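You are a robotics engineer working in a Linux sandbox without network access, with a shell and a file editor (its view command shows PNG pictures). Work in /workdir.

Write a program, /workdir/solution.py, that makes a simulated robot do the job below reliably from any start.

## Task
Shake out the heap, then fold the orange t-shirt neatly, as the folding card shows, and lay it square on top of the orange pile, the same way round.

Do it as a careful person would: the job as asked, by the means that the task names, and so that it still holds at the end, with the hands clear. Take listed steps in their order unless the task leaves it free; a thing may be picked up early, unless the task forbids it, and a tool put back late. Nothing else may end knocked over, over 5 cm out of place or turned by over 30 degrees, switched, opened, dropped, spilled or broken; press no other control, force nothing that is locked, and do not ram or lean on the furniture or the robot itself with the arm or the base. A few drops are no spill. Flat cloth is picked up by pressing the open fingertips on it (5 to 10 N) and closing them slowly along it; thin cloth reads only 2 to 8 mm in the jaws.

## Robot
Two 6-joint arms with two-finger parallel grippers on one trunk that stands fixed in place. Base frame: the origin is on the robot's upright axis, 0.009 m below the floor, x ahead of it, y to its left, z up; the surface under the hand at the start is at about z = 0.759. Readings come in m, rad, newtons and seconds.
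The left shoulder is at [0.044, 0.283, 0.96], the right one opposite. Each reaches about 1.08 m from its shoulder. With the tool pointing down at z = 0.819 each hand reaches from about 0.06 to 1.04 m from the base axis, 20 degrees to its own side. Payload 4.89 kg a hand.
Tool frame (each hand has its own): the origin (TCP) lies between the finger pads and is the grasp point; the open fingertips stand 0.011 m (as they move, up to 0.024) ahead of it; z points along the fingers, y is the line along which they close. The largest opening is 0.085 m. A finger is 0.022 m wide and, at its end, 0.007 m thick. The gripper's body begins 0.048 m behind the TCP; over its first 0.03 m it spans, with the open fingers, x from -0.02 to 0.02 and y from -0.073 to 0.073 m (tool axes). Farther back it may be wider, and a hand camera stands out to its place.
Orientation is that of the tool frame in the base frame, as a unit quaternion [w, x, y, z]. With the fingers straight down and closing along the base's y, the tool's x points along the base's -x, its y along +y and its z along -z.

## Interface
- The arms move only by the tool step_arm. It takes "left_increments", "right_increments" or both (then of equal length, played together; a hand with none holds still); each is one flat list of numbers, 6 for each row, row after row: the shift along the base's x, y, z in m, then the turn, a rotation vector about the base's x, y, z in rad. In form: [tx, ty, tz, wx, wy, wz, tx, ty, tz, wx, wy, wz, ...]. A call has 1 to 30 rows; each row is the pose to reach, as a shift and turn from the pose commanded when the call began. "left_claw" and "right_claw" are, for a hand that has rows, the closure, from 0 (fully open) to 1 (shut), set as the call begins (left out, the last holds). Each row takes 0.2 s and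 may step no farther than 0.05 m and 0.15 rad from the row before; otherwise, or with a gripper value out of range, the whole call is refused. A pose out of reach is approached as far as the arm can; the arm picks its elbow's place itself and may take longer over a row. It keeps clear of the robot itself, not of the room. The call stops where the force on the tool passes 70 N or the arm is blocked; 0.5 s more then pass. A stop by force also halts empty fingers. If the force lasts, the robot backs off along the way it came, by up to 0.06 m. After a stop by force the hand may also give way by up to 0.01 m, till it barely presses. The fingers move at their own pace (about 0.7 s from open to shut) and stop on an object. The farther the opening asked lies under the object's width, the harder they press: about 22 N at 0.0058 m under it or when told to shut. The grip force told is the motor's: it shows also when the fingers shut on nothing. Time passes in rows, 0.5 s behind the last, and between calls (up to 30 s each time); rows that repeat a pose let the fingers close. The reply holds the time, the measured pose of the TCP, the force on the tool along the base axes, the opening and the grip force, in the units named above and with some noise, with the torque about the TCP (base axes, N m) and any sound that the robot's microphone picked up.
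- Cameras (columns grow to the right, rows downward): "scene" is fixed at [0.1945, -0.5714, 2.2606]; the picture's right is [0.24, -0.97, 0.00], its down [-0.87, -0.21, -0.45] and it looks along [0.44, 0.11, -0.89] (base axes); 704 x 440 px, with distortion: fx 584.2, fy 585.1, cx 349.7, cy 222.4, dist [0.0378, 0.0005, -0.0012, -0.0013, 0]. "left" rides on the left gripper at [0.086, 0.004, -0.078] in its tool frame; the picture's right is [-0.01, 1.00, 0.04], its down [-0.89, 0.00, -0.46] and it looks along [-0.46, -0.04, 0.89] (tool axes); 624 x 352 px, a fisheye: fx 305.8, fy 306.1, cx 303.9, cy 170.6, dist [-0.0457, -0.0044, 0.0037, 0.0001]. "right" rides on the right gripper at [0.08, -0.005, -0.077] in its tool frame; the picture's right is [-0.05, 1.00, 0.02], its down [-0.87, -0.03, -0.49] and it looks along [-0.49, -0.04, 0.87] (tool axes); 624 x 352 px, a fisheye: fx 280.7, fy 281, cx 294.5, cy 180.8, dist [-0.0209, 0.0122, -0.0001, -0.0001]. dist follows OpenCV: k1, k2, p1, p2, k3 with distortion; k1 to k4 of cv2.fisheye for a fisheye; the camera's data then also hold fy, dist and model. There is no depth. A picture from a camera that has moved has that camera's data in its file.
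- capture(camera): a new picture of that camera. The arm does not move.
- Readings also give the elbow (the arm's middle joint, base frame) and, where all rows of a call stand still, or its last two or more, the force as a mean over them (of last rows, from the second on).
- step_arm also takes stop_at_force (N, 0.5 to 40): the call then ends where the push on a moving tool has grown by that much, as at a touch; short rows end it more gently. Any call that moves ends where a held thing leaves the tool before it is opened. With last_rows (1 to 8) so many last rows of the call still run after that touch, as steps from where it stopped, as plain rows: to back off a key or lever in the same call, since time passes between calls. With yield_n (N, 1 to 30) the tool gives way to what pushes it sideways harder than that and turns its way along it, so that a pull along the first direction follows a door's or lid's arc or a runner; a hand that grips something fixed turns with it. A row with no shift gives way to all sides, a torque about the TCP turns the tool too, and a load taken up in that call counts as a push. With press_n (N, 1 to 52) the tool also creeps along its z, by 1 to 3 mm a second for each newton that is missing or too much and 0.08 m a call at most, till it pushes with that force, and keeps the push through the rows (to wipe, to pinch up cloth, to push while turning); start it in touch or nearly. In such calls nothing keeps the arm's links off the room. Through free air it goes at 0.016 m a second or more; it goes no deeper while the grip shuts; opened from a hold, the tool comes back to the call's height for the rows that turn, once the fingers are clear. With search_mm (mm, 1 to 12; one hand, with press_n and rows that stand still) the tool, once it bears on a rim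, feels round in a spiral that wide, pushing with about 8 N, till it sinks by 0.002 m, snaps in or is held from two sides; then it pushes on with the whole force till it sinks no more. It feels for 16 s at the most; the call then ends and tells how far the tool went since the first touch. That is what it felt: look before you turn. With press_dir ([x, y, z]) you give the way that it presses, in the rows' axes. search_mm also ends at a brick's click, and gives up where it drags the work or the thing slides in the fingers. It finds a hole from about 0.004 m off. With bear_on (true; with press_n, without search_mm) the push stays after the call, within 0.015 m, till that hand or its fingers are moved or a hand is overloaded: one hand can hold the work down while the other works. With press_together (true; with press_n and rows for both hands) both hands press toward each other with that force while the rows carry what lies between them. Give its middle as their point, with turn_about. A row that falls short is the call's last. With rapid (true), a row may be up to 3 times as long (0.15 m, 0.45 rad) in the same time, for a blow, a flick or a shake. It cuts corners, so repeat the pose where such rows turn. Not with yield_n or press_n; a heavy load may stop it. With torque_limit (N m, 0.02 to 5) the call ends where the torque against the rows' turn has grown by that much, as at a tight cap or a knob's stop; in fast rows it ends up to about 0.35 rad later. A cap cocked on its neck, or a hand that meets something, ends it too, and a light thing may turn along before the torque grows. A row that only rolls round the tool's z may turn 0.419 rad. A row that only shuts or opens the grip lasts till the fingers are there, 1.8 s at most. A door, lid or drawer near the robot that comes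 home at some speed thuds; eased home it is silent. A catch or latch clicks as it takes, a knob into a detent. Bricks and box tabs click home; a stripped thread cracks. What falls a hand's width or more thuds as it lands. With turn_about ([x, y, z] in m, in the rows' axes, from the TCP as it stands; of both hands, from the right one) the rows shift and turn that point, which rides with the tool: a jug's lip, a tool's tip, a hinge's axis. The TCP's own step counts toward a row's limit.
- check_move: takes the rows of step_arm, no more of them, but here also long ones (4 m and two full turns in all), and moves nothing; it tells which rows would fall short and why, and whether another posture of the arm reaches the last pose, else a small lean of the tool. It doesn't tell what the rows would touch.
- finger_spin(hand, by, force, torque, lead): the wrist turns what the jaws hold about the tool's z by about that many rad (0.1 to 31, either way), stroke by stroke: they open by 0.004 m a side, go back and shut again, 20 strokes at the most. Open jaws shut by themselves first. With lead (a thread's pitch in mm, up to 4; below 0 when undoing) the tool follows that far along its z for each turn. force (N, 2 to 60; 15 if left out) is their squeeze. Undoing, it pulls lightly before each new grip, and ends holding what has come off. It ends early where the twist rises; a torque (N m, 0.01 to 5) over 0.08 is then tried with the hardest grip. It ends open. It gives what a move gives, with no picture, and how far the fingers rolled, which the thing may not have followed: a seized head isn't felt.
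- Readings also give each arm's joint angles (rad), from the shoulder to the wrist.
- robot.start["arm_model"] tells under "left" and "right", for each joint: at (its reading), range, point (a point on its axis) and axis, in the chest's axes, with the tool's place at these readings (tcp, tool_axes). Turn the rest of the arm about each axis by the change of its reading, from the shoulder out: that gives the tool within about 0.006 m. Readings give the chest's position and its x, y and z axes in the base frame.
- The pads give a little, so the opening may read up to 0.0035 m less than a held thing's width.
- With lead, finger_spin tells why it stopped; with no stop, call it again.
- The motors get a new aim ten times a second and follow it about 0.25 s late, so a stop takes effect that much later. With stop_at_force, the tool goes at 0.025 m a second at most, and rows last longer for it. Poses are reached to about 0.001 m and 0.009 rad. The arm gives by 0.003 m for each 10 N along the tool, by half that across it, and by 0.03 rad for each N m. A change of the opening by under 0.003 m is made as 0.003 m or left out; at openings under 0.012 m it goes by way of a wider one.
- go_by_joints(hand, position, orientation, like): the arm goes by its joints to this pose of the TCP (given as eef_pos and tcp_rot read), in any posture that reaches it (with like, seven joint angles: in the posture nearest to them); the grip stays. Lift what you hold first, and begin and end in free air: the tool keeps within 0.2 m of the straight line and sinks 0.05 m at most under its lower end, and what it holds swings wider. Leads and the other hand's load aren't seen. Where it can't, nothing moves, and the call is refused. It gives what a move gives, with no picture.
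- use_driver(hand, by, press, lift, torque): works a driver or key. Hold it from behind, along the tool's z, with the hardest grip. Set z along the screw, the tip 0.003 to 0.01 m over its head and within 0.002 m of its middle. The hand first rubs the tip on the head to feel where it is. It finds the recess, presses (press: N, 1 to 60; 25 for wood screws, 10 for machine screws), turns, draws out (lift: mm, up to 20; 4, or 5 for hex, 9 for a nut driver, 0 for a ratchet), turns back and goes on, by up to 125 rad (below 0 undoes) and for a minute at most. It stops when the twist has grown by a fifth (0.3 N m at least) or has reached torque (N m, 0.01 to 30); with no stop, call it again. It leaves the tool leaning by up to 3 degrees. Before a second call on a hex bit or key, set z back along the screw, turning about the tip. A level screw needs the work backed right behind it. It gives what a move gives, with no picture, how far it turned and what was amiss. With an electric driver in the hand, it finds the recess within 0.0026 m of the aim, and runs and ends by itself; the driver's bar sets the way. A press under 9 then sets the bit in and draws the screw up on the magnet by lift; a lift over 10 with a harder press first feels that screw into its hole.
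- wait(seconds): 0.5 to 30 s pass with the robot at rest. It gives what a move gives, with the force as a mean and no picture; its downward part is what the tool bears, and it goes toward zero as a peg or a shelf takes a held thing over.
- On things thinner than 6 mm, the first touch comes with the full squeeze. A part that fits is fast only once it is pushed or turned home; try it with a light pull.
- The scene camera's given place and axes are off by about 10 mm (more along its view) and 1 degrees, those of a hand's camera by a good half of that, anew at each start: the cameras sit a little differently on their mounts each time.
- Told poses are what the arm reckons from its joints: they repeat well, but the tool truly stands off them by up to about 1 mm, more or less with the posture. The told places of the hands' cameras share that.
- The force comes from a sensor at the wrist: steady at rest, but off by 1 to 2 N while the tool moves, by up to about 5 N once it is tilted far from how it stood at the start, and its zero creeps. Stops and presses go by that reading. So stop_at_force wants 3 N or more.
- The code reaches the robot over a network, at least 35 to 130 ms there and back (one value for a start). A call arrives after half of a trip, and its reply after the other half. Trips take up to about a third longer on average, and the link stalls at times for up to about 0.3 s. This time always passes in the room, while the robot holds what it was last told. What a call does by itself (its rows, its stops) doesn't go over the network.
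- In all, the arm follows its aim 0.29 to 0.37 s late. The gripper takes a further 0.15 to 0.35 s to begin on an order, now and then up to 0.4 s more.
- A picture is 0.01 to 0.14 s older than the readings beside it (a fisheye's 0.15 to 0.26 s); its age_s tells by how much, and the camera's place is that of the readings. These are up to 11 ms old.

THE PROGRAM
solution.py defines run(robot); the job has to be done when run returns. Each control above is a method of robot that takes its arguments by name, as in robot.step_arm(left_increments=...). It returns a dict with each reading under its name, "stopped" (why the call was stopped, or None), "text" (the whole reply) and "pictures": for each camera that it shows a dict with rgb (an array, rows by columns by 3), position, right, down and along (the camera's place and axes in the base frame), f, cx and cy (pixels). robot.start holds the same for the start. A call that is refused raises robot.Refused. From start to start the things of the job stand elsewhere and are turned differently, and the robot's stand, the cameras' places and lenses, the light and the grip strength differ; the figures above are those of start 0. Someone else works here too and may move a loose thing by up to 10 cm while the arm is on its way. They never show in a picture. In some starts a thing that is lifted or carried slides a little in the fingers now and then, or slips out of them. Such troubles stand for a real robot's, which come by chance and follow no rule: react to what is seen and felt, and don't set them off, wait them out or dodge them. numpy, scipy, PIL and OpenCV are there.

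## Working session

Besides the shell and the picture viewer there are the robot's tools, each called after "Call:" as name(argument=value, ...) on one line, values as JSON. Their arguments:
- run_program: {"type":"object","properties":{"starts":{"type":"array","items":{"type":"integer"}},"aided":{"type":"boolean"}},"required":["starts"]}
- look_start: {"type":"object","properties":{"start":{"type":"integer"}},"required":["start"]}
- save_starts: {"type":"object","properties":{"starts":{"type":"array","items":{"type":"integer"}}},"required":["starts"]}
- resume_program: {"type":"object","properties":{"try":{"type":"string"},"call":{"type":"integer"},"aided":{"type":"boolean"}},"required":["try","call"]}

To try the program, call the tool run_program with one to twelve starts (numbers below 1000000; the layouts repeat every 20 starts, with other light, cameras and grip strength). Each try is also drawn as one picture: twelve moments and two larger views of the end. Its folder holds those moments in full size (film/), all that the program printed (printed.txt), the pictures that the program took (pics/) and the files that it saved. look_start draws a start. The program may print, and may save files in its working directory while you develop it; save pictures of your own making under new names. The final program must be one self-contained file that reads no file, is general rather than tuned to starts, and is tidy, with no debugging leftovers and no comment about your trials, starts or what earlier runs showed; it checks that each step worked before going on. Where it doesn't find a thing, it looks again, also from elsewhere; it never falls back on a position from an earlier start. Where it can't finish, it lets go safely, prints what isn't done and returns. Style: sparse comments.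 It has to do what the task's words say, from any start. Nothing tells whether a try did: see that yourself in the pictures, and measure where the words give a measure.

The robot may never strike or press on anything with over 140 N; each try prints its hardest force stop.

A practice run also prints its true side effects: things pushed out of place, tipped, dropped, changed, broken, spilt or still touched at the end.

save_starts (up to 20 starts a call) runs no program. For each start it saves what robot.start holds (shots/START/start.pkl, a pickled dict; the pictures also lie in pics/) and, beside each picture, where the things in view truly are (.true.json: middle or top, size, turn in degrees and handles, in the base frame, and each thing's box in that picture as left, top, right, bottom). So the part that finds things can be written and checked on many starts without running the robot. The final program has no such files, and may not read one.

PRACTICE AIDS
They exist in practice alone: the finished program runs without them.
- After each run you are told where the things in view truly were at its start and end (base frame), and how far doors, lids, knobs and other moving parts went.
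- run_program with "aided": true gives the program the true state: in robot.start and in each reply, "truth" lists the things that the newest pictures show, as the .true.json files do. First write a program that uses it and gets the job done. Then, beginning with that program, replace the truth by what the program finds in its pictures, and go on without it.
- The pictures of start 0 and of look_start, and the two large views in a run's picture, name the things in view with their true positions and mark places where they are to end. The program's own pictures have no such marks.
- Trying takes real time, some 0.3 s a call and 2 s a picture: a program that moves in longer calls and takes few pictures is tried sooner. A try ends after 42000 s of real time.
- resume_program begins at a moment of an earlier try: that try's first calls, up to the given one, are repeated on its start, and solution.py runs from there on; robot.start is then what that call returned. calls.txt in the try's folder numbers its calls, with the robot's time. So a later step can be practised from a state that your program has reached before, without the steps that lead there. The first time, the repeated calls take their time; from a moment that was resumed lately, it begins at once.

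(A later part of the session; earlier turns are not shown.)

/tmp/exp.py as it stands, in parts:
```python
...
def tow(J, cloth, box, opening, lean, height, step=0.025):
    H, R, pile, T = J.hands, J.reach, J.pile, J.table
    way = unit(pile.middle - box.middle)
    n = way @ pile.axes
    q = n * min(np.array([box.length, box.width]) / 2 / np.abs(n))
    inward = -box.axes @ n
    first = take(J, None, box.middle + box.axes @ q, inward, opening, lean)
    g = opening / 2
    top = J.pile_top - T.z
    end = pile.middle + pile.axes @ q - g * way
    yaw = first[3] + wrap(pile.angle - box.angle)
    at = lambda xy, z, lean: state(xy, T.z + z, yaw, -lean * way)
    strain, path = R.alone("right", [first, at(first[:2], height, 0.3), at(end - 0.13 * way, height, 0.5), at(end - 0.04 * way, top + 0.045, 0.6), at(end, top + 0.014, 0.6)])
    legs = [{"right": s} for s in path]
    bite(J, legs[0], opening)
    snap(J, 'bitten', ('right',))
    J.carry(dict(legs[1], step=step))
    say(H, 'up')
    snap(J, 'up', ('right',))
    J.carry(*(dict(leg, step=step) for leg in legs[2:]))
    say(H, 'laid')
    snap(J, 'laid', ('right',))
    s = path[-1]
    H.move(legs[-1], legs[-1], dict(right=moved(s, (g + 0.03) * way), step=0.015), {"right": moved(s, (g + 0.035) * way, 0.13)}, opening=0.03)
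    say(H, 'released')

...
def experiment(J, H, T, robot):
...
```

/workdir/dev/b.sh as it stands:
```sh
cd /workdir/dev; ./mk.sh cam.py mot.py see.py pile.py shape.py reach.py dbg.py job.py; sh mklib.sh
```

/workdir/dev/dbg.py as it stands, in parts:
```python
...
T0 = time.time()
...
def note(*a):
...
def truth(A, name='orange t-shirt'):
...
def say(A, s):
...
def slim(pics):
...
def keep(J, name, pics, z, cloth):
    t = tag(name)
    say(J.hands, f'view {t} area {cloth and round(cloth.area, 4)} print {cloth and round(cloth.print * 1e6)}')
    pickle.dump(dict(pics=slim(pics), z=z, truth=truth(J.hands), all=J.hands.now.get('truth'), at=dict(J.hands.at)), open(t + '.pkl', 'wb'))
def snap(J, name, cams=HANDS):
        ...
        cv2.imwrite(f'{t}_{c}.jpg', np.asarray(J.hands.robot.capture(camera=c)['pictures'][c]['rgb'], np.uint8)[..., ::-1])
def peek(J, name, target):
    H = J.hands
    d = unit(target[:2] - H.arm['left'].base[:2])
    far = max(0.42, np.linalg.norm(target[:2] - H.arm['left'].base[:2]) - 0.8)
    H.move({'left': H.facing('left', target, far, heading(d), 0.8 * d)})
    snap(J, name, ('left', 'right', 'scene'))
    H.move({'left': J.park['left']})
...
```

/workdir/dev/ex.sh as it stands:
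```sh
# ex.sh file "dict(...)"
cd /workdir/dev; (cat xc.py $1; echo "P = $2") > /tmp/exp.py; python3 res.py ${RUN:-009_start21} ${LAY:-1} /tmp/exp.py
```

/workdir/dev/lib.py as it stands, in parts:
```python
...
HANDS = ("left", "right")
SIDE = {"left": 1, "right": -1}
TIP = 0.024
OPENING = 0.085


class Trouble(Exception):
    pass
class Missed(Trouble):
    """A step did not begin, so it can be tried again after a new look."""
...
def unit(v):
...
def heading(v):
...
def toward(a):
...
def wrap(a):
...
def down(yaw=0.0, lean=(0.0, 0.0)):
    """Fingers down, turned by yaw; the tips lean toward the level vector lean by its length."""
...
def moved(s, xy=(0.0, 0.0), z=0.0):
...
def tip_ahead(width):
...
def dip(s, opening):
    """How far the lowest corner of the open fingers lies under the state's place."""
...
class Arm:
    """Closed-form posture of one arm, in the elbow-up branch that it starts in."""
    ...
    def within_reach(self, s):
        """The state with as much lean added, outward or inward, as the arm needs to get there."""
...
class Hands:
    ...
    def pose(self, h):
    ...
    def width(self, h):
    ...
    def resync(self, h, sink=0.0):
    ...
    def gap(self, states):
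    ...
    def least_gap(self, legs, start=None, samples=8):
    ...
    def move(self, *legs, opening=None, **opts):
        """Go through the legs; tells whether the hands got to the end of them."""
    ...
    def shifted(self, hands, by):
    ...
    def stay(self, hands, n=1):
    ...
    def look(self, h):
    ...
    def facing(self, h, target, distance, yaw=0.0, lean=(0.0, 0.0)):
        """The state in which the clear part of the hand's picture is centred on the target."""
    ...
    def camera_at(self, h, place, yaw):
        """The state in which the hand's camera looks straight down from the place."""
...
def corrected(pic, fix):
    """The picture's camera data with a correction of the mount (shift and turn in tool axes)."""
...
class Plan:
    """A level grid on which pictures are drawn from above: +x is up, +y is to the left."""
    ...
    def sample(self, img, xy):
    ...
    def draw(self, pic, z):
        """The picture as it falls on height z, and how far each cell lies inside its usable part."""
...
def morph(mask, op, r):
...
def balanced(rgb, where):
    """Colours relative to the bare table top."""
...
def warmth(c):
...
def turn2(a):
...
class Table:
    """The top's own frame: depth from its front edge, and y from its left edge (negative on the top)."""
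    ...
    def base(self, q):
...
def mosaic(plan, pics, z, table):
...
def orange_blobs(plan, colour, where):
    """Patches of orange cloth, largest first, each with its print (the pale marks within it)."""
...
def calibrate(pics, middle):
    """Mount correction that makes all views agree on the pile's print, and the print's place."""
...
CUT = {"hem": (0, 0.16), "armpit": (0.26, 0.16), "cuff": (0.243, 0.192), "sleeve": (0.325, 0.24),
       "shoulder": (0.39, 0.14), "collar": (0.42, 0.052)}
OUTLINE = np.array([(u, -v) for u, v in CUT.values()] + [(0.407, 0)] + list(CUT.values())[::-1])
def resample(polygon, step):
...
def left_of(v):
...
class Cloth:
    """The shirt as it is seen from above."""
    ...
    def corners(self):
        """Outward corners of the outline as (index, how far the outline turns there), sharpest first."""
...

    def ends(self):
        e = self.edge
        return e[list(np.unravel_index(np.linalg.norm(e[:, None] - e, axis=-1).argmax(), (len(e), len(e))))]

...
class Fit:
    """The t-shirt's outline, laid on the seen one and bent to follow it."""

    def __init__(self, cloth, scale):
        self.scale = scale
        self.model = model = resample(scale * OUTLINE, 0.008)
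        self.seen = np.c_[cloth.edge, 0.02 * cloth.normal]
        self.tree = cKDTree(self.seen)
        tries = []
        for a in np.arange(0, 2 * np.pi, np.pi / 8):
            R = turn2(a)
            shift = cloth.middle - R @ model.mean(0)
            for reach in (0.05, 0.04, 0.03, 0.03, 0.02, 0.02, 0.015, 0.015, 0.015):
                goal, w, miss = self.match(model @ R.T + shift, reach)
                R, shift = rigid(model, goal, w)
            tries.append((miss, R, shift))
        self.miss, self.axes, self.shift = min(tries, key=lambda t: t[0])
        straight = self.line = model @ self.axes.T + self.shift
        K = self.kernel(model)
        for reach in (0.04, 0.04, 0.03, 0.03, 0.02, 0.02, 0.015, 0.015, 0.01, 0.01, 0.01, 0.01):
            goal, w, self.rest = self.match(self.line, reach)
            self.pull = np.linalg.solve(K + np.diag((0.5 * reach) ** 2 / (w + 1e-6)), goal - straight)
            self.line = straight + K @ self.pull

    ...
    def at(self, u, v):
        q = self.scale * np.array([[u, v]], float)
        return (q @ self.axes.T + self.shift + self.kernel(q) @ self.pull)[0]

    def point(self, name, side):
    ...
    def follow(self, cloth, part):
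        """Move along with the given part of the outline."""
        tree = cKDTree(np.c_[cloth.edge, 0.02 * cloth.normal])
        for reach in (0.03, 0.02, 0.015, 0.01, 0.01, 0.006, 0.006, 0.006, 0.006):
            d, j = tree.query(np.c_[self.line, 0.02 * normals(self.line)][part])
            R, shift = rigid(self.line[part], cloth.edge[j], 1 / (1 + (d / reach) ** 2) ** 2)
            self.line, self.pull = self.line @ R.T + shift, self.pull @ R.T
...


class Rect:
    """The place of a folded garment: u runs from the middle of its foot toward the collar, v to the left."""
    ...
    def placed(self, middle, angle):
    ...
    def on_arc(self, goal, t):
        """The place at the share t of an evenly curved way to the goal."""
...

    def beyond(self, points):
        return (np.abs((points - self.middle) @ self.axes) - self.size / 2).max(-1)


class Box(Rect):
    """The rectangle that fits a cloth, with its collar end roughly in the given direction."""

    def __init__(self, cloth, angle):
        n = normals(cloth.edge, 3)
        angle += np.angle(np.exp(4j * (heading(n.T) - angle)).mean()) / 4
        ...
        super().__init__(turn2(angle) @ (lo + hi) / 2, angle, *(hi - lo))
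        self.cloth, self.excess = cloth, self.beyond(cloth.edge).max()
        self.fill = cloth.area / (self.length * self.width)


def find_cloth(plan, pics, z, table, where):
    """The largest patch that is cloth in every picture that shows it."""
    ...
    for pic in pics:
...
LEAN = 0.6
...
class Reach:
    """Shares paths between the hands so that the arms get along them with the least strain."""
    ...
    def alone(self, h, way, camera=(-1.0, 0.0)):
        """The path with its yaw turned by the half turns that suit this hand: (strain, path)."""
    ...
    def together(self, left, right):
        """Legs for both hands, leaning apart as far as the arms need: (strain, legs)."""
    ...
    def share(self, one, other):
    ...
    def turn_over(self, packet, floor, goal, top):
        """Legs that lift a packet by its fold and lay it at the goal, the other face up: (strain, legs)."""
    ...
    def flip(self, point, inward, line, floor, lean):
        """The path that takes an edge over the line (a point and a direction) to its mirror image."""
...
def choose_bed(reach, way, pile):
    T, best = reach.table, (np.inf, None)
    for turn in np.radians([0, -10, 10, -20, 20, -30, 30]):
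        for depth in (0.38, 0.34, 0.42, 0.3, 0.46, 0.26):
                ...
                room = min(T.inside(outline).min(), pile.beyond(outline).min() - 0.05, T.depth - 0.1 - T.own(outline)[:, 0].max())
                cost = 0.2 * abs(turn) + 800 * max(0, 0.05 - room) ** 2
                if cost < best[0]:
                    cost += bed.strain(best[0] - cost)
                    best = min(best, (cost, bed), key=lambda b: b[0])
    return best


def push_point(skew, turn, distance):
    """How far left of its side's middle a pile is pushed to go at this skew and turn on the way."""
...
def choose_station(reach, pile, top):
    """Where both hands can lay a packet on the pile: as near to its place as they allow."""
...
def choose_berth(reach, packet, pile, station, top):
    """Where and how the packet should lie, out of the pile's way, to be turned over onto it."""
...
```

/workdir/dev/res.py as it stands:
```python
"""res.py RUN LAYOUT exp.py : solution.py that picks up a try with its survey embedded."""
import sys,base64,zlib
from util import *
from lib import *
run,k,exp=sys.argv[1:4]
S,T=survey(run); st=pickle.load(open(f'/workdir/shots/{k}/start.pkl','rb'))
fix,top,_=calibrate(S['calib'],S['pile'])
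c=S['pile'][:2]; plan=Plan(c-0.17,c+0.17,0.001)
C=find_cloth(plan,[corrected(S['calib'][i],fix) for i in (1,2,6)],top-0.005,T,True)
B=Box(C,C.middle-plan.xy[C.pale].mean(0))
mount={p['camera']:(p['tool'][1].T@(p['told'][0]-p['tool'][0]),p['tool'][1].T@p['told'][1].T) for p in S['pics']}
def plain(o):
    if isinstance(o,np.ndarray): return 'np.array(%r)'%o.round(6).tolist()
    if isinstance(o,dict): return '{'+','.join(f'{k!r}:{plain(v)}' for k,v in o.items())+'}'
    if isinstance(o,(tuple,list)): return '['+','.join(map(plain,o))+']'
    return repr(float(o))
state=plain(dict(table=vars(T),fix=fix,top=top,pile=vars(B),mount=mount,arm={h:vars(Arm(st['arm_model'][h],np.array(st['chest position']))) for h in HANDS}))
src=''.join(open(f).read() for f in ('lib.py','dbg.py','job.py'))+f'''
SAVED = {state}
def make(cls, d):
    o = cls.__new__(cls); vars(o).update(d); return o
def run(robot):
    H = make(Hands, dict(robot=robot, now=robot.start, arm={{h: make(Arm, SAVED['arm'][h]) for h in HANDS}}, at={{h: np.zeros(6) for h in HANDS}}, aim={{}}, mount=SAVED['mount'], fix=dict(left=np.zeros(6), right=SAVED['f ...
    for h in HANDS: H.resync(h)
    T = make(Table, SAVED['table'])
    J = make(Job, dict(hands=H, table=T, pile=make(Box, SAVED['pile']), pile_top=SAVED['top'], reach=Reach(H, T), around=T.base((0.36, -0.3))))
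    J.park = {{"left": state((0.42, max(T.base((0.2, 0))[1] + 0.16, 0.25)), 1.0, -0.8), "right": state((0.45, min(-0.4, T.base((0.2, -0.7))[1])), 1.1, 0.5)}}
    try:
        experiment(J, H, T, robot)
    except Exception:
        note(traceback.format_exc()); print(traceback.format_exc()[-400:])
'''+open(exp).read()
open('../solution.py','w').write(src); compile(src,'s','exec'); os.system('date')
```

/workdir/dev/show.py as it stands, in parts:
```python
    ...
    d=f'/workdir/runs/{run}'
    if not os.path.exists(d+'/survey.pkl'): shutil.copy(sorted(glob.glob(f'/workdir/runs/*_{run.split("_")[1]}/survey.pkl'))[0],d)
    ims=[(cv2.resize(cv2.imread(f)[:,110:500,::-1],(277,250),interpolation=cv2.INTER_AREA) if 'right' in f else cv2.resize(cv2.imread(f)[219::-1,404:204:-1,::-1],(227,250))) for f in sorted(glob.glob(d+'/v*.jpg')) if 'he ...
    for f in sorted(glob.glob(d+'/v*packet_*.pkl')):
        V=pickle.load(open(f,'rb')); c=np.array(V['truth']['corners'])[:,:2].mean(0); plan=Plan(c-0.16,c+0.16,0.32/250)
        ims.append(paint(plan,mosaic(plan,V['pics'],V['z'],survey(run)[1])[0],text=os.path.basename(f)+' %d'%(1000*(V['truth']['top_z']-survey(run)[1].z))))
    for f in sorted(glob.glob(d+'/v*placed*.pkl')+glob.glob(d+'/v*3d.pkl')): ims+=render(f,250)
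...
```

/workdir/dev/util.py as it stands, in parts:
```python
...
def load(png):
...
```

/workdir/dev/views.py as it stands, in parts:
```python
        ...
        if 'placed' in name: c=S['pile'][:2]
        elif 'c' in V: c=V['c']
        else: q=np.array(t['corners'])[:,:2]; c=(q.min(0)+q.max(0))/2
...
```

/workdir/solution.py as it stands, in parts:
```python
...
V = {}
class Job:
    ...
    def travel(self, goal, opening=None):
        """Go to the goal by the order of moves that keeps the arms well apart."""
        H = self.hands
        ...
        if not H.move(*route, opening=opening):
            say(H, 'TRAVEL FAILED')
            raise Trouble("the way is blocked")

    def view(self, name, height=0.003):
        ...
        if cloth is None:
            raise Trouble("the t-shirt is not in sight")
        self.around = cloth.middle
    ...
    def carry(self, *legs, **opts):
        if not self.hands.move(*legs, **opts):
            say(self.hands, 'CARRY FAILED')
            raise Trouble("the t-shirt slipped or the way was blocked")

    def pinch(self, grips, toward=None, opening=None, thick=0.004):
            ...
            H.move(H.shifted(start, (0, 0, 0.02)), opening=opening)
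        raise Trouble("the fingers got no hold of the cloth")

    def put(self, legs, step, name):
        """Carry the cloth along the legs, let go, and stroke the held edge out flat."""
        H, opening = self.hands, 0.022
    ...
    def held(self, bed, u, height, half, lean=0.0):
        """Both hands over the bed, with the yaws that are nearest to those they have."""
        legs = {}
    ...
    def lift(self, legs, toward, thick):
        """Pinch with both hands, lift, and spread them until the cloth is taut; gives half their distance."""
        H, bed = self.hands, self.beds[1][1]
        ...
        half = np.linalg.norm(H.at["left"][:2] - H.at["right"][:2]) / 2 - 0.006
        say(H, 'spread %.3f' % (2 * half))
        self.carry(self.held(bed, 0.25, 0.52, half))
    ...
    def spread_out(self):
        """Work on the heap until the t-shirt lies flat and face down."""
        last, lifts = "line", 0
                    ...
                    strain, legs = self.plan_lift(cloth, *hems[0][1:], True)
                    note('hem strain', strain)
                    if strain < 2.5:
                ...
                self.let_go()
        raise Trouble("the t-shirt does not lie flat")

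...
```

View /workdir/pics/a.png

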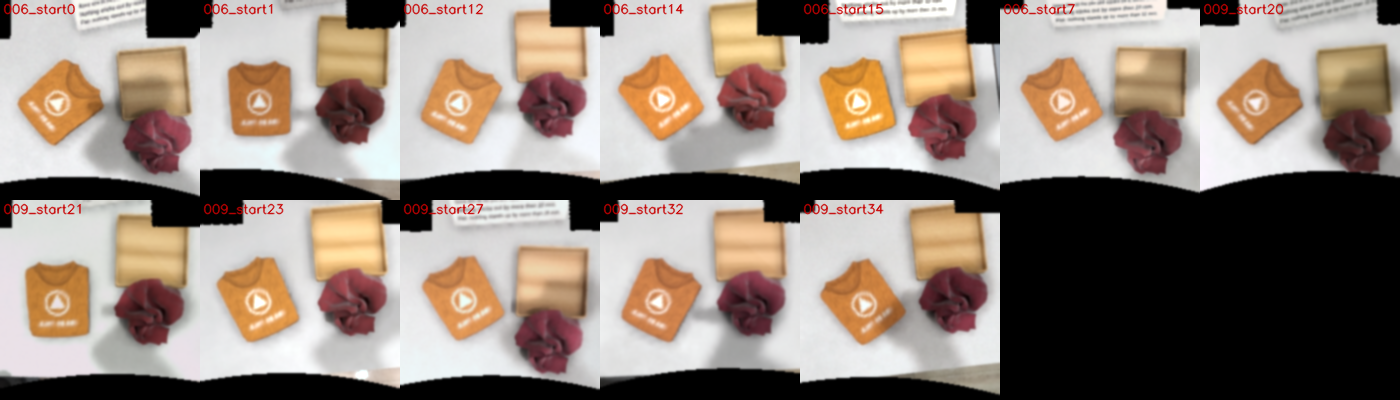

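```bash
cd /workdir/dev && python3 - <<'EOF'
s=open('shape.py').read()
a=s.index('def find_cloth')
s=s[:a]+'''def warmth_map(plan, pics, z, table):
    """The least warmth that any of the pictures shows at each cell; infinite where none shows it."""
    top = table.inside(plan.xy) > 0.003
    w = np.full(plan.shape, np.inf)
    for pic in pics:
        rgb, inside = plan.draw(pic, z)
        bare = top & (inside > 3) & (warmth(rgb) < 0.2)
        if bare.sum() > 200:
            warm = warmth(cv2.GaussianBlur(balanced(rgb, bare), (0, 0), 0.0013 / plan.res))
            w = np.where(inside > 3, np.minimum(w, warm), w)
    return np.where(top, w, 0)


def find_cloth(plan, pics, z, table, where=True):
    """The largest patch that is orange cloth in every picture that shows it."""
    w = np.where(where, warmth_map(plan, pics, z, table), 0)
    seen = np.isfinite(w)
    w[~seen] = 0
    strong = morph(w > max(0.27, 0.7 * np.percentile(w, 99)), cv2.MORPH_OPEN, 0.004 / plan.res)
    if strong.sum() * plan.res**2 < 0.006:
        return None
    labels = ndimage.label(morph(w > 0.15, cv2.MORPH_OPEN, 0.004 / plan.res) & morph(strong, cv2.MORPH_DILATE, 0.03 / plan.res))[0]
    rough = labels == np.argmax(np.bincount(labels[strong]))
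    tone = np.median(w[rough])
    orange = morph(rough, cv2.MORPH_DILATE, 0.004 / plan.res) & (w > 0.42 * tone)
    closed = ndimage.binary_fill_holes(morph(orange, cv2.MORPH_CLOSE, 0.012 / plan.res))
    mask = ndimage.binary_fill_holes(orange | morph(closed, cv2.MORPH_ERODE, 0.004 / plan.res))
    if mask.sum() * plan.res**2 < 0.008:
        return None
    pale = morph(mask, cv2.MORPH_ERODE, 0.012 / plan.res) & seen & (w < 0.55 * tone)
    return Cloth(plan, mask, pale, mask & morph(~seen, cv2.MORPH_DILATE, 2))
'''
open('shape.py','w').write(s)
EOF
cat > work.py <<'EOF'


class Bench:
    """Looking at cloth on the table and handling it."""

    def __init__(self, robot):
        self.hands = Hands(robot)
        self.park = dict(self.hands.at)
        self.table = self.home = None

    def travel(self, goal, opening=None):
        """Go to the goal by the order of moves that keeps the arms well apart."""
        H = self.hands
        goal = {**H.at, **goal}
        for _ in range(3):
            routes = [[goal]] + [[{h: goal[h]}, goal] for h in HANDS]
            routes += [[{h: self.park[h]}, {**goal, h: self.park[h]}, goal] for h in HANDS]
            apart = 0.12 * unit(goal["left"][:2] - goal["right"][:2])
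            routes += [r + [{h: moved(goal[h], SIDE[h] * apart) for h in HANDS}, goal] for r in ([], [self.park])]
            enough = min(0.04, H.gap(H.at), H.gap(goal)) - 0.005
            route = next((r for r in routes if H.least_gap(r) >= enough), None) or max(routes, key=H.least_gap)
            if H.least_gap(route) < min(-0.005, H.gap(H.at) - 0.005):
                break
            if H.move(*route, opening=opening):
                return
            say(H, 'TRAVEL FAILED')
            H.move({h: moved(s, 0.06 * unit(self.park[h][:2] - s[:2]), 0.03) for h, s in H.at.items()})
        raise Trouble("the way is blocked")

    def carry(self, *legs, **opts):
        H = self.hands
        if not H.move(*legs, **opts) or min(H.width(h) for h in HANDS if h in legs[-1]) < EMPTY:
            say(H, 'CARRY FAILED')
            raise Trouble("the t-shirt slipped or the way was blocked")

    def look_from(self, s):
        self.travel({"left": self.park["left"], "right": s}, OPENING)
        return self.hands.look("right")

    def survey(self):
        """Find the table, the heap and the pile, feel the table's height and true up the right camera."""
        H, pics = self.hands, []
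        for left, right in ((0.27, -0.35), (0.1, -0.6), (0.45, -0.15)):
            for x, lean in ((0.36, -0.1), (0.54, 0.1)):
                self.travel({"left": state((x, left), 1.275, 0, (lean, 0)), "right": state((x, right), 1.275, 0, (lean, 0))})
                pics += [H.look(h) for h in HANDS]
            T = Table(pics, 0.75)
            plan = Plan((0.15, -1.1), (1.15, 0.6), 0.004)
            colour, seen = mosaic(plan, pics, T.z + 0.03, T)
            blobs = orange_blobs(plan, colour, seen & (T.inside(plan.xy) > 0.01))
            if len(blobs) > 1 and max(b["print"] for b in blobs) > 0.001:
                break
        else:
            raise Trouble("the orange heap and the orange pile are not both in sight")
        pile = max(blobs, key=lambda b: b["print"])
        self.around = max((b for b in blobs if b is not pile), key=lambda b: b["tone"])["middle"]
        note('blobs', [(b["middle"], round(b["print"], 4), round(b["tone"], 2)) for b in blobs], T.contrast)
        self.park = {"left": state((0.42, max(T.base((0.2, 0))[1] + 0.16, 0.25)), 1.0, -0.8),
                     "right": state((0.45, min(-0.4, T.base((0.2, -0.7))[1])), 1.1, 0.5)}
        spots = T.base(list(product((0.28, 0.2, 0.4), (-0.45, -0.35, -0.55))))
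        spot = max(spots, key=lambda p: min(0.24, *(np.linalg.norm(b["middle"] - p) for b in blobs)))
        self.table = T = Table(pics, self.feel(spot))
        self.reach = Reach(H, T)
        guess = Rect(pile["middle"], 0, 0.2, 0.2)
        for _ in range(3):
            cloth = self.measure(guess, 0.015, 0.037).face
            middle = np.r_[cloth.middle, T.z + 0.037]
            near = [self.look_from(H.facing("right", middle + [0, aside, 0], distance, yaw)) for distance, yaw, aside in
                    ((0.55, 0, 0.2), (0.32, 0, 0), (0.35, -1.5, 0), (0.55, -1.5, 0), (0.55, 0, -0.1), (0.55, 1.5, 0), (0.35, 1.5, 0))]
            found = calibrate(near, middle)
            if found and cloth.print > 0.001:
                break
        else:
            raise Trouble("the print on the pile cannot be made out")
        H.fix["right"], self.top = found[0], found[1] - T.z
        pickle.dump(dict(pics=slim(pics), calib=slim(near), z=T.z, pile=middle, table=vars(T)), open('survey.pkl', 'wb'))
        self.pile = self.measure(Box(cloth, heading(cloth.middle - cloth.plan.xy[cloth.pale].mean(0))), 0.015, self.top)
        note('TOP', self.top, 'rms', found[2])

    def feel(self, spot):
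        H, opening = self.hands, 0.02
        self.travel({"left": self.park["left"], "right": state(spot, 0.95, 0.5)}, opening)
        H.move({"right": state(spot, 0.79, 0.5)})
        untouched = H.move({"right": state(spot, 0.71, 0.5)}, stop_at_force=4)
        z = H.pose("right")[0][2] - tip_ahead(opening)
        H.move(H.shifted(["right"], (0, 0, 0.2)), opening=OPENING)
        if untouched:
            raise Trouble("the table cannot be felt")
        return z

    def view(self):
        """The t-shirt's outline; where it is not at its last place, the whole table is searched."""
        H, T = self.hands, self.table
        for around in [self.around, *T.base([(0.3, -0.25), (0.5, -0.4), (0.3, -0.7)])]:
            pics, cloth = [], None
            out = unit(around - H.arm["right"].base[:2])
            targets = [around - 0.12 * out, around + 0.12 * out]
            plan = Plan(around - 0.42, around + 0.42, 0.002)
            while targets and len(pics) < 5:
                pics.append(self.look_from(H.facing("right", np.r_[targets.pop(0), T.z], 0.5, heading(out))))
                if not targets:
                    cloth = find_cloth(plan, pics, T.z + 0.003, T, self.pile.beyond(plan.xy) > 0.03)
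                    if cloth and len(cloth.cut_off) > 5:
                        targets.append(cloth.cut_off[len(cloth.cut_off) // 2])
            keep(self, 'view', pics, T.z + 0.003, cloth)
            if cloth:
                self.around = cloth.middle
                return cloth
        raise Trouble("the t-shirt is not in sight")

    def measure(self, guess, low, top, other=None):
        """The box of folded cloth, seen from over two opposite corners, where its thickness does not show."""
        H, T = self.hands, self.table
        for _ in range(3):
            plan = Plan(guess.middle - 0.27, guess.middle + 0.27, 0.0015)
            free = True if other is None else other.beyond(plan.xy) > 0.02
            out = heading(guess.middle - H.arm["right"].base[:2])
            a, b = min(guess.corners[::2], guess.corners[1::2], key=lambda c: abs((c[0] - c[1]) @ toward(out)))
            yaw = out + wrap(2 * (heading(a - b) - out) + np.pi) / 2
            pics = [self.look_from(H.camera_at("right", np.r_[p, T.z + 0.42], yaw)) for p in (a, guess.middle, b)]
            cloth, face = find_cloth(plan, pics, T.z + low, T, free), find_cloth(plan, pics[1:2], T.z + top, T, free)
            keep(self, 'box', pics, T.z + top, cloth)
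            if not (cloth and face):
                raise Trouble("the folded cloth is not where it was")
            last, guess = guess, Box(cloth, guess.angle, face)
            note('BOX', guess.middle, guess.angle, guess.size, guess.excess, guess.fill, 'print', face.print * 1e4)
            if np.abs(guess.corners - last.corners).max() < 0.04:
                break
        return guess

    def hover(self, goal, opening, cloth):
        """Go over the cloth, and see that it still lies where it did."""
        H, T = self.hands, self.table
        self.travel({**self.park, **{h: moved(s, z=0.13) for h, s in goal.items()}}, opening)
        plan = Plan(cloth.middle - 0.45, cloth.middle + 0.45, 0.004)
        w = warmth_map(plan, [H.look(h) for h in goal], T.z + 0.003, T)
        was = cloth.plan.sample(cloth.depth, plan.xy) > 0.008
        bare = morph(w < 0.1, cv2.MORPH_OPEN, 0.03 / plan.res) & was
        note('HOVER', bare.sum() * plan.res**2 * 1e4)
        if bare.sum() * plan.res**2 > 0.0008:
            raise Missed("the cloth has been moved")

    def pinch(self, grips, cloth, opening, gather=False, thick=0.002):
        """Press the open fingertips on the cloth and close them. To gather, they start half an
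        opening farther out and slide in, so that closing does not drag the rest of the cloth."""
        H = self.hands
        inward = {h: left_of(toward(s[3])) * np.sign((cloth.middle - s[:2]) @ left_of(toward(s[3]))) for h, s in grips.items()}
        slide = {h: gather * inward[h] * opening / 2 for h in grips}
        start = {h: moved(s, -slide[h]) for h, s in grips.items()}
        over = lambda height: {h: moved(s, z=height + dip(H.arm[h].within_reach(s), opening)) for h, s in start.items()}
        self.hover(over(0.02), opening, cloth)
        for force in (6, 8, 10):
            H.move(over(thick + 0.025), dict(over(thick), step=0.013), opening=opening)
            H.move(*[over(thick)] * 3, {h: moved(s, slide[h]) for h, s in over(thick).items()}, press_n=force)
            say(H, 'press')
            H.move(*H.stay(start), press_n=force, opening=0)
            say(H, 'shut')
            start = {h: moved(s, 0.006 * unit(cloth.middle - s[:2])) for h, s in start.items() if H.width(h) < 0.0011}
            if not start:
                return
            opening += 0.008
            H.move(H.shifted(start, (0, 0, 0.02)), opening=opening)
        self.let_go()
        raise Missed("the fingers got no hold of the cloth")

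    def put(self, legs, step):
        """Carry the cloth along the legs, let go, and stroke the held edge out flat."""
        H = self.hands
        opening = 0.016 + max(0.006, *(H.width(h) for h in legs[-1]))
        last = {h: moved(s, z=dip(H.arm[h].within_reach(s), opening)) for h, s in legs[-1].items()}
        self.carry(*(dict(leg, step=step) for leg in legs[:-1] + [last]))
        say(H, 'laid')
        away = {h: left_of(toward(s[3])) * np.sign((s[:2] - legs[-2][h][:2]) @ left_of(toward(s[3]))) for h, s in last.items()}
        if not H.move(last, last, dict({h: moved(s, 0.04 * away[h]) for h, s in last.items()}, step=0.015),
                      {h: moved(s, 0.045 * away[h], 0.13) for h, s in last.items()}, opening=opening):
            self.let_go()
        say(H, 'released')

    def let_go(self):
        """Lower what the hands hold, open them and raise them clear."""
        H, z = self.hands, self.table.z
        level = lambda h, to: moved(H.at[h], z=to - H.at[h][2])
        holding = [h for h in HANDS if EMPTY < H.width(h) < 0.016]
        if holding:
            H.move({h: level(h, min(H.at[h][2], z + 0.1)) for h in holding})
        apart = 0.03 * unit(H.at["left"][:2] - H.at["right"][:2])
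        H.move(*H.stay(HANDS, 2), {h: moved(level(h, max(H.at[h][2], z + 0.2)), SIDE[h] * apart) for h in HANDS},
               opening={h: max(0.03, H.width(h)) for h in HANDS})

    def slide(self, box, goal, top):
        """Press the open fingertips lightly on folded cloth and slide it over the table."""
        H, turn = self.hands, wrap(goal.angle - box.angle)
        options = []
        for h, closing in product(HANDS, box.axes.T):
            a = self.reach.grip(box.middle, top - TIP + tip_ahead(OPENING), closing)
            strain, way = self.reach.alone(h, [a, state(goal.middle, a[2], a[3] + turn)], (0, 0))
            tilt = max(np.linalg.norm(H.arm[h].within_reach(s) - s) for s in way)
            options.append((strain + 3 * tilt + 0.2 * abs(closing @ box.axes[:, 0]) + 0.05 * SIDE[h], h, way))
        _, h, (a, b) = min(options, key=lambda o: o[0])
        self.hover({h: a}, OPENING, box.cloth)
        H.move({h: moved(a, z=0.02)}, {h: moved(a, z=-0.008), "step": 0.012})
        H.move(*H.stay([h], 4), press_n=4)
        say(H, 'press')
        H.move({h: moved(b, z=H.at[h][2] - b[2]), "step": 0.035})
        say(H, 'press2')
        H.move(H.shifted([h], (0, 0, 0.12)))

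    def push(self, box, goal):
        """Push a pile along by its side with the open fingers."""
        H, turn, way = self.hands, wrap(goal.angle - box.angle), goal.middle - box.middle
        bearing = heading(way) - box.angle - turn / 2
        skew = wrap(4 * bearing) / 4
        inward = toward(bearing - skew)
        aside = np.clip(push_point(skew, turn, np.linalg.norm(way)), -0.02, 0.02)
        contact = aside * left_of(inward) - (np.abs(inward) @ box.size / 2 + 0.009) * inward
        path = []
        for t in np.linspace(0, 1, 7):
            place = box.on_arc(goal, t)
            s = self.reach.grip(place.middle + place.axes @ contact, 0.004, place.axes @ inward, 0.15)
            s[3] = place.angle + bearing - skew
            path.append(moved(s, z=dip(s, OPENING)))
        path = self.reach.alone("right", [moved(path[0], -0.03 * box.axes @ inward), *path, moved(path[-1], -0.02 * goal.axes @ inward)])[1]
        path = [moved(s, z=dip(H.arm["right"].within_reach(s), OPENING) - dip(s, OPENING)) for s in path]
        self.hover({"right": path[0]}, OPENING, box.cloth)
        H.move({"right": path[0]}, *({"right": s, "step": 0.03} for s in path[1:]))
        say(H, 'press3')
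        H.move(H.shifted(["right"], (0, 0, 0.15)))
EOF
cat > job.py <<'EOF'


class Job(Bench):
    def __init__(self, robot):
        super().__init__(robot)
        self.beds, self.shaken = {}, False

    def bed(self, way=1):
        if way not in self.beds:
            self.beds[way] = choose_bed(self.reach, way, self.pile)
            note('BED', way, self.beds[way].cost, self.beds[way].origin, heading(self.beds[way].axes[:, 0]))
        return self.beds[way]

    def held(self, bed, u, height, half, lean=0.0):
        """Both hands over the bed, with the yaws that are nearest to those they have."""
        legs = dict(zip(HANDS, bed.held(u, height, half, lean)))
        for h, s in legs.items():
            s[3] += np.pi * np.round((self.hands.at[h][3] - s[3]) / np.pi)
        return legs

    def shake(self, hands):
        H = self.hands
        low, high = H.shifted(hands, (0, 0, -0.1)), H.shifted(hands, (0, 0, 0))
        self.carry(*[low, high] * 3, high, rapid=True)
        self.shaken = True

    def plan_lift(self, cloth, a, b, edge):
        """Legs from a pinch at two places to the hands hanging over the bed: (strain, legs)."""
        R, bed = self.reach, self.bed()
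        inward = left_of(unit(b - a))
        inward = inward * np.sign((cloth.middle - a) @ inward + 1e-9)
        grips = [R.grip(cloth.edge_spot(p, inward) if edge else cloth.spot(p, inward, PINCH / 2), 0, inward) for p in (a, b)]
        options = []
        for left, right in (grips, grips[::-1]):
            turn = wrap(heading(bed.axes[:, 1]) - heading(left - right))
            ends = [np.r_[s[:3], left[3] + turn, 0, 0] for s in bed.held(0.25, 0.5, 0.14)]
            strain, legs = R.together([left, ends[0]], [right, ends[1]])
            options.append((strain + 0.1 * abs(turn), legs))
        return min(options, key=lambda o: o[0])

    def lift(self, legs, cloth, edge):
        """Pinch with both hands, lift, and spread them until the cloth is taut; gives half their distance."""
        H, bed = self.hands, self.bed()
        self.pinch(legs[0], cloth, PINCH, edge, 0.003 if edge else 0.006)
        across = legs[0]["left"][:2] - legs[0]["right"][:2]
        slack = np.clip(np.linalg.norm(across) / 2 - 0.1, 0, 0.015)
        half = max(0.1, np.linalg.norm(across) / 2 - slack)
        self.carry({h: moved(legs[0][h], -SIDE[h] * slack * unit(across), 0.15) for h in HANDS},
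                   {h: np.r_[s[:3], legs[1][h][3], 0, 0] for h, s in zip(HANDS, bed.held(0.25, 0.52, half))})
        self.around = bed.at(0.2, 0)
        H.move(self.held(bed, 0.25, 0.52, 0.26), stop_at_force=3)
        half = np.linalg.norm(H.at["left"][:2] - H.at["right"][:2]) / 2 - 0.006
        say(H, 'spread %.3f' % (2 * half))
        self.carry(self.held(bed, 0.25, 0.52, half))
        return half

    def shake_out(self, legs, cloth, edge):
        bed, half = self.bed(), self.lift(legs, cloth, edge)
        self.shake(HANDS)
        drop = 0.33 if half > 0.19 else 0.4
        self.put([self.held(bed, drop + 0.06, drop + 0.02, half), self.held(bed, 0.08, 0.06, half), self.held(bed, 0.02, 0.008, half, LEAN)], 0.047)

    def lay_in_line(self, h):
        """Shake the cloth in one hand and lay it down in a line across the bed."""
        bed = self.bed()
        at = lambda v, height: {h: state(bed.at(0.17, SIDE[h] * v), self.table.z + height, -SIDE[h] * 0.1)}
        self.carry({h: moved(self.hands.at[h], z=max(0, self.table.z + 0.4 - self.hands.at[h][2]))})
        self.travel({**self.park, **at(-0.1, 0.55)})
        self.around = bed.at(0.17, 0)
        self.shake([h])
        self.put([at(-0.22, 0.45), at(0.16, 0.06), at(0.2, 0.012)], 0.047)

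    def draw_out(self, cloth):
        R, options = self.reach, []
        for tip, h in product(cloth.tips(), HANDS):
            closing = left_of(unit(tip - cloth.middle))
            strain, way = R.alone(h, [R.grip(cloth.spot(tip, closing, PINCH / 2), 0, closing)])
            options.append((strain - 20 * np.linalg.norm(tip - cloth.middle), h, way[0]))
        _, h, grip = min(options, key=lambda o: o[0])
        self.pinch({h: grip}, cloth, PINCH, thick=0.008)
        self.lay_in_line(h)

    def lay_by_hem(self, legs, cloth):
        """Hang the t-shirt by its hem and lay it down; where the print shows, the other way round."""
        H, T = self.hands, self.table
        half = self.lift(legs, cloth, True)
        if not self.shaken:
            self.shake(HANDS)
        for way in (1, -1):
            bed = self.bed(way)
            self.carry(self.held(bed, 0.49, 0.43, half), dict(self.held(bed, 0.17, 0.17, half, 0.3), step=0.035))
            plan = Plan(bed.at(0.3, 0) - 0.32, bed.at(0.3, 0) + 0.32, 0.003)
            pics = [H.look(h) for h in HANDS]
            lying = find_cloth(plan, pics, T.z + 0.003, T, ((plan.xy - bed.origin) @ bed.axes[:, 0] > 0.22) & (self.pile.beyond(plan.xy) > 0.06))
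            note('HALF', lying and lying.print * 1e4)
            if way < 0 or not lying or lying.print < 0.0008:
                break
            self.carry(self.held(bed, 0.3, 0.52, half))
        self.put([self.held(bed, 0.07, 0.06, half, 0.3), self.held(bed, 0.02, 0.006, half, LEAN)], 0.035)
        self.around = bed.at(0.21, 0)

    def spread_out(self):
        """Work on the heap until the t-shirt lies flat and face down."""
        lifts = 0
        for _ in range(12):
            cloth = self.view()
            if self.shaken and cloth.area > 0.105 and cloth.print < 0.0008:
                fit = Fit(cloth)
                note('FIT', fit.miss, fit.rest)
                if fit.rest < 0.008:
                    return cloth, fit
            overtime(self)
            hems = cloth.hems(2 * CUT["hem"][1])
            note('hems', [round(h[0], 1) for h in hems[:3]])
            try:
                if hems and hems[0][0] < 4:
                    strain, legs = self.plan_lift(cloth, *hems[0][1:], True)
                    note('hem strain', strain)
                    if strain < 2.5:
                        self.lay_by_hem(legs, cloth)
                        continue
                if lifts == 0:
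                    strain, legs = self.plan_lift(cloth, *cloth.ends(), False)
                else:
                    tips, options = cloth.tips(), []
                    for a, b in zip(tips, np.roll(tips, 1, 0)):
                        strain, legs = self.plan_lift(cloth, a, b, True)
                        options.append((strain + 8 * abs(np.linalg.norm(a - b) - 0.31) - self.table.own(a + b)[0], strain, legs))
                    _, strain, legs = min(options, key=lambda o: o[0])
                note('strain', strain)
                if strain < 2.5 and (lifts == 0 or (cloth.area > 0.05 and lifts < 3)):
                    self.shake_out(legs, cloth, lifts > 0)
                    lifts += 1
                else:
                    self.draw_out(cloth)
                    lifts = 0
            except Missed:
                continue
        raise Trouble("the t-shirt does not lie flat")

    def fold(self, cloth, grips, line, floor, thick):
        R = self.reach
        strain, legs = R.share(*(R.flip(cloth.edge_spot(p, inward), inward, line, floor, LEAN) for p, inward in grips))
        note('strain', strain)
        self.pinch(legs[0], cloth, PINCH, True, thick)
        self.put(legs[1:], 0.02)

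    def fold_side(self, fit, side):
        cloth, half = self.view(), self.pile.width / 2
        v = fit.model[:, 1]
        miss = fit.follow(cloth, v > (0.02 - half if side > 0 else -1))
        note('follow', miss)
        a, b = fit.at(0.02, side * (half - 0.005)), fit.at(0.4, side * (half + 0.005))
        along = unit(b - a)
        inward = -side * left_of(along)
        if miss > 0.01 or (side > 0 and ((cloth.edge - a) @ inward).max() > 2 * half + 0.035):
            raise Trouble("the first side is not folded in")
        grips = [(fit.point("hem", side), inward), (fit.point("sleeve", side), turn2(side * 0.5) @ inward)]
        self.fold(cloth, grips, (a, along), 0.013 if side > 0 else 0.01, 0.003)

    def fold_hem(self, angle):
        cloth = self.view()
        strip = Box(cloth, angle)
        note('STRIP', strip.size, strip.excess, strip.fill)
        if abs(strip.width - self.pile.width) > 0.024 or strip.excess > 0.025 or strip.length < 1.85 * self.pile.length:
            raise Trouble("the sides are not folded in squarely")
        grips = [(strip.at(0, s * 0.05), strip.axes[:, 0]) for s in (1, -1)]
        self.fold(cloth, grips, (strip.at(strip.length - self.pile.length, 0), strip.axes[:, 1]), 0.02, 0.005)
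        return self.pile.placed(strip.at(strip.length - self.pile.length / 2, 0), strip.angle)

    def neat(self, box):
        return np.abs(box.size - self.pile.size).max() < 0.024 and box.excess < 0.016 and box.fill > 0.92

    def see_packet(self):
        self.packet = self.measure(self.packet, 0.003, 0.02, self.pile)
        self.around = self.packet.middle
        if not self.neat(self.packet):
            raise Trouble("the t-shirt is not folded neatly")

    def see_pile(self):
        self.pile = self.measure(self.pile, 0.015, self.top, self.packet)

    def stack(self):
        """Bring the packet and the pile within reach of both hands, and turn the packet over onto the pile."""
        R = self.reach
        self.see_packet()
        self.see_pile()
        station = choose_station(R, self.home or self.pile, self.top)
        berth = choose_berth(R, self.packet, self.pile, station, self.top)
        note('PLAN', station.middle, station.angle, berth.middle, berth.angle)
        if not self.packet.near(berth, 0.04):
            self.slide(self.packet, berth, 0.02)
            self.packet = berth
        if not self.pile.near(station, 0.03):
            self.slide(self.pile, station, self.top)
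            self.home, self.pile = self.home or self.pile, station
            self.beds.clear()
        self.see_packet()
        self.see_pile()
        strain, legs = R.turn_over(self.packet, 0, self.packet.placed(self.pile.middle, self.pile.angle), self.top)
        note('strain', strain)
        if strain > 6:
            raise Missed("both hands cannot reach the packet and the pile")
        self.pinch(legs[0], self.packet.cloth, 0.04, thick=0.001)
        self.carry(*(dict(leg, step=0.04) for leg in legs[1:4]))
        self.put(legs[4:], 0.03)

    def check_stack(self):
        """See that the t-shirt lies square on the pile, with its print showing as the pile's did."""
        pile = self.pile
        box = self.measure(pile, 0.015, self.top + 0.022)
        note('OVER', pile.beyond(box.cloth.edge).max(), pile.beyond(box.corners).max(), 'print', box.face.print / pile.face.print)
        verdict(self)
        return box

    def push_home(self, box):
        for _ in range(3):
            if self.home is None or box.near(self.home, 0.02):
                break
            self.push(box, self.home)
            box = self.measure(self.home, 0.015, self.top + 0.022)
            verdict(self)

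    def work(self):
        cloth, fit = self.spread_out()
        for side in (-1, 1):
            again(self.fold_side, fit, side)
        self.packet = again(self.fold_hem, heading(fit.axes[:, 0]))
        again(self.stack)
        self.push_home(self.check_stack())


def again(step, *args):
    for _ in range(2):
        try:
            return step(*args)
        except Missed:
            note('MISSED')
            continue
    return step(*args)


def run(robot):
    job = Job(robot)
    try:
        job.survey()
        job.work()
        final(job)
        job.travel(job.park)
    except Exception:
        note(traceback.format_exc())
        print(traceback.format_exc()[-200:])
EOF
python3 - <<'EOF'
s=open('shape.py').read()
s=s.replace('''    def ends(self):''','''    def edge_spot(self, target, inward):
        """Where a gathering pinch ends that begins with its outer pad just off the edge."""
        return self.spot(target, inward, PINCH / 2 - 0.005) + inward * PINCH / 2

    def ends(self):''')
s=s.replace('''    def __init__(self, cloth, scale):
        self.scale = scale
        self.model = model = resample(scale * OUTLINE, 0.008)''','''    def __init__(self, cloth):
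        self.model = model = resample(OUTLINE, 0.008)''').replace("q = self.scale * np.array([[u, v]], float)","q = np.array([[u, v]], float)")
s=s.replace('''        for reach in (0.03, 0.02, 0.015, 0.01, 0.01, 0.006, 0.006, 0.006, 0.006):
            d, j''','''        for reach in np.geomspace(0.12, 0.005, 40):
            d, j''')
s=s.replace('''    def __init__(self, cloth, angle):
        n = normals''','''    def __init__(self, cloth, angle, face=None):
        n = normals''').replace("self.cloth, self.excess = cloth, self","self.cloth, self.face, self.excess = cloth, face, self")
s=s.replace('''    def beyond(self''','''    def near(self, other, distance):
        return np.linalg.norm(self.middle - other.middle) + 0.1 * abs(wrap(self.angle - other.angle)) < distance

    def beyond(self''')
open('shape.py','w').write(s)
s=open('mot.py').read().replace("OPENING = 0.085\n","OPENING = 0.085\nPINCH = 0.028\nEMPTY = 0.0006\n")
open('mot.py','w').write(s)
s=open('reach.py').read()
s=s.replace('''    T, best = reach.table, (np.inf, None)
''','''    T, beds, least = reach.table, [], np.inf
''').replace('''                cost = 0.2 * abs(turn) + 800 * max(0, 0.05 - room) ** 2
                if cost < best[0]:
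                    cost += bed.strain(best[0] - cost)
                    best = min(best, (cost, bed), key=lambda b: b[0])
    return best
''','''                bed.cost = 0.2 * abs(turn) + 800 * max(0, 0.05 - room) ** 2
                if bed.cost < least:
                    bed.cost += bed.strain(least - bed.cost)
                    least = min(least, bed.cost)
                    beds.append(bed)
    return min(beds, key=lambda b: b.cost)
''')
open('reach.py','w').write(s)
s=open('dbg.py').read()
s=s[:s.index('def peek')]+'''def overtime(J):
    if time.time() - T0 > 4200:
        raise RuntimeError('overtime')
def verdict(J):
    ts = J.hands.now.get('truth') or []
    t, P = truth(J.hands), [p for p in ts if p['name'].startswith('folded') and 'corners' in p]
    if t and P:
        p = max(P, key=lambda p: p['top_z']); c = np.array(p['corners'])[:, :2]
        e = [c[(i + 1) % 4] - c[i] for i in range(4)]
        u = unit(max(e[0] - e[2], e[1] - e[3], key=np.linalg.norm)); u *= np.sign(u @ (np.array(t['neck'][:2]) - t['centre'][:2]))
        own = lambda q: np.round(1000 * (np.array(q)[..., :2] - c.mean(0)) @ turn2(heading(u))).astype(int).tolist()
        note('VERDICT pile', p['centre'], round(np.degrees(heading(u))), own(c), 'under', [own(q['centre']) for q in P], 'shirt', own(t['corners']), 'neck', own(t['neck']), 'top', round(1000 * (t['top_z'] - p['top_z'])))
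def final(J):
    H = J.hands; pics = []; middle = (J.home or J.pile).middle; z = J.table.z + J.top + 0.02
    for d in np.array(((-0.06, 0), (0, -0.07), (0.06, 0), (0, 0.07))):
        pics.append(J.look_from(moved(H.facing("right", np.r_[middle, z], 0.3, 0, [-0.25, 0] - 3 * d), d)))
    keep(J, 'placed', pics, z, None)
    J.travel({"right": H.facing("right", np.r_[middle, z - 0.02], 0.3, -1.5, (0, -0.7))})
    snap(J, 'side', ('right',))
'''
s=s.replace("at=dict(J.hands.at))","at=dict(J.hands.at), **(dict(c=(cloth.edge.min(0) + cloth.edge.max(0)) / 2, lines=[cloth.edge]) if cloth else {}))")
open('dbg.py','w').write(s)
open('res.py','w').write('''"""res.py RUN LAYOUT exp.py : solution.py that picks up a try with its survey embedded."""
import sys
from util import *
from lib import *
run,k,exp=sys.argv[1:4]
S,T=survey(run); st=pickle.load(open(f'/workdir/shots/{k}/start.pkl','rb'))
fix,top,_=calibrate(S['calib'],S['pile'])
c=S['pile'][:2]; plan=Plan(c-0.17,c+0.17,0.001)
C=find_cloth(plan,[corrected(S['calib'][i],fix) for i in (1,2,6)],top-0.005,T,True)
B=Box(C,heading(C.middle-plan.xy[C.pale].mean(0)))
mount={p['camera']:(p['tool'][1].T@(p['told'][0]-p['tool'][0]),p['tool'][1].T@p['told'][1].T) for p in S['pics']}
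def plain(o):
    if isinstance(o,np.ndarray): return 'np.array(%r)'%o.round(6).tolist()
    if isinstance(o,dict): return '{'+','.join(f'{k!r}:{plain(v)}' for k,v in o.items())+'}'
    if isinstance(o,(tuple,list)): return '['+','.join(map(plain,o))+']'
    return repr(float(o))
state=plain(dict(table=vars(T),fix=fix,top=top-T.z,pile=[B.middle,B.angle,B.length,B.width],mount=mount,arm={h:vars(Arm(st['arm_model'][h],np.array(st['chest position']))) for h in HANDS}))
src=''.join(open(f).read() for f in ('lib.py','dbg.py','work.py','job.py'))+f\'\'\'
SAVED = {state}
def make(cls, d):
    o = cls.__new__(cls); vars(o).update(d); return o
def run(robot):
    H = make(Hands, dict(robot=robot, now=robot.start, arm={{h: make(Arm, SAVED['arm'][h]) for h in HANDS}}, at={{h: np.zeros(6) for h in HANDS}}, aim={{}}, mount=SAVED['mount'], fix=dict(left=np.zeros(6), right=SAVED['fix'])))
    for h in HANDS: H.resync(h)
    T = make(Table, SAVED['table'])
    Hands.__new__ = lambda *a: H; Hands.__init__ = lambda *a: None
    J = Job(robot); vars(J).update(table=T, pile=Rect(*SAVED['pile']), top=SAVED['top'], reach=Reach(H, T), around=T.base((0.36, -0.3)), shaken=True)
    J.park = {{"left": state((0.42, max(T.base((0.2, 0))[1] + 0.16, 0.25)), 1.0, -0.8), "right": state((0.45, min(-0.4, T.base((0.2, -0.7))[1])), 1.1, 0.5)}}
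    try:
        experiment(J, H, T, robot)
    except Exception:
        note(traceback.format_exc()); print(traceback.format_exc()[-400:])
\'\'\'+open(exp).read()
open('../solution.py','w').write(src); compile(src,'s','exec'); os.system('date')
''')
s=open('show.py').read().replace("glob.glob(d+'/v*packet_*.pkl')","glob.glob(d+'/v*box.pkl')").replace("c=np.array(V['truth']['corners'])[:,:2].mean(0)","c=V['c']").replace("V['pics'],V['z']","V['pics'][1:2],V['z']").replace("+' %d'%(1000*(V['truth']['top_z']-survey(run)[1].z))","")
open('show.py','w').write(s)
EOF
sed -i 's/dbg.py job.py/dbg.py work.py job.py/' b.sh; sed -i 's/cat xc.py/cat/' ex.sh; sh b.sh; python3 fake.py 1; sed 's/^/ /' /tmp/fake/notes.txt | grep -v '==' | cut -c1-200
```

```text
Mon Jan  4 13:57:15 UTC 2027
 opening, cloth)
    ~~~~~~~~~~^^^^^^^^^^^^^^^^^^^^^^^^^^^^
  File "/workdir/solution.py", line 1120, in hover
    raise Missed("the cloth has been moved")
<run_path>.Missed: the cloth has been moved

sim 97.99999999999999
 blobs [(array([ 0.439, -0.509]), np.float64(0.0057), np.float32(0.74)), (array([0.742, 0.013]), np.float64(0.0), np.float32(0.67))] 0.3785994951541607
 BOX [ 0.441 -0.516] 0.04043445735247966 [0.199 0.175] 0.006384549635517822 0.9946906440771037 print 38.002500000000005
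 BOX [ 0.448 -0.523] 0.03902663837134343 [0.215 0.19 ] 0.006567037318502819 0.9953723432075382 print 45.2475
 TOP 0.0336555187537636 rms 0.0004451655846568051
 hems []
 BED 1 0.30931755422220253 [0.403 0.029] -0.3665191429188092
 strain 0.07681007306305201
 HOVER 0.0
 FIT 0.017672190242944665 0.0028300600051876816
 follow 0.0034868286832592786
 strain 0.006376895007168027
 HOVER 41.120000000000005
 MISSED
 follow 0.003476715423966504
 strain 0.00638730459482828
 HOVER 36.48
 MISSED
 follow 0.0032077573216361
 strain 0.006350209225390502
 HOVER 41.120000000000005
 Traceback (most recent call last):
   File "/workdir/solution.py", line 1453, in run
     job.work()
     ~~~~~~~~^^
   File "/workdir/solution.py", line 1433, in work
     again(self.fold_side, fit, side)
     ~~~~~^^^^^^^^^^^^^^^^^^^^^^^^^^^
   File "/workdir/solution.py", line 1446, in again
     return step(*args)
   File "/workdir/solution.py", line 1365, in fold_side
     self.fold(cloth, grips, (a, along), 0.013 if side > 0 else 0.01, 0.003)
     ~~~~~~~~~^^^^^^^^^^^^^^^^^^^^^^^^^^^^^^^^^^^^^^^^^^^^^^^^^^^^^^^^^^^^^^
   File "/workdir/solution.py", line 1351, in fold
     self.pinch(legs[0], cloth, PINCH, True, thick)
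     ~~~~~~~~~~^^^^^^^^^^^^^^^^^^^^^^^^^^^^^^^^^^^^
   File "/workdir/solution.py", line 1130, in pinch
     self.hover(over(0.02), opening, cloth)
     ~~~~~~~~~~^^^^^^^^^^^^^^^^^^^^^^^^^^^^
   File "/workdir/solution.py", line 1120, in hover
     raise Missed("the cloth has been moved")
 <run_path>.Missed: the cloth has been moved
 
```

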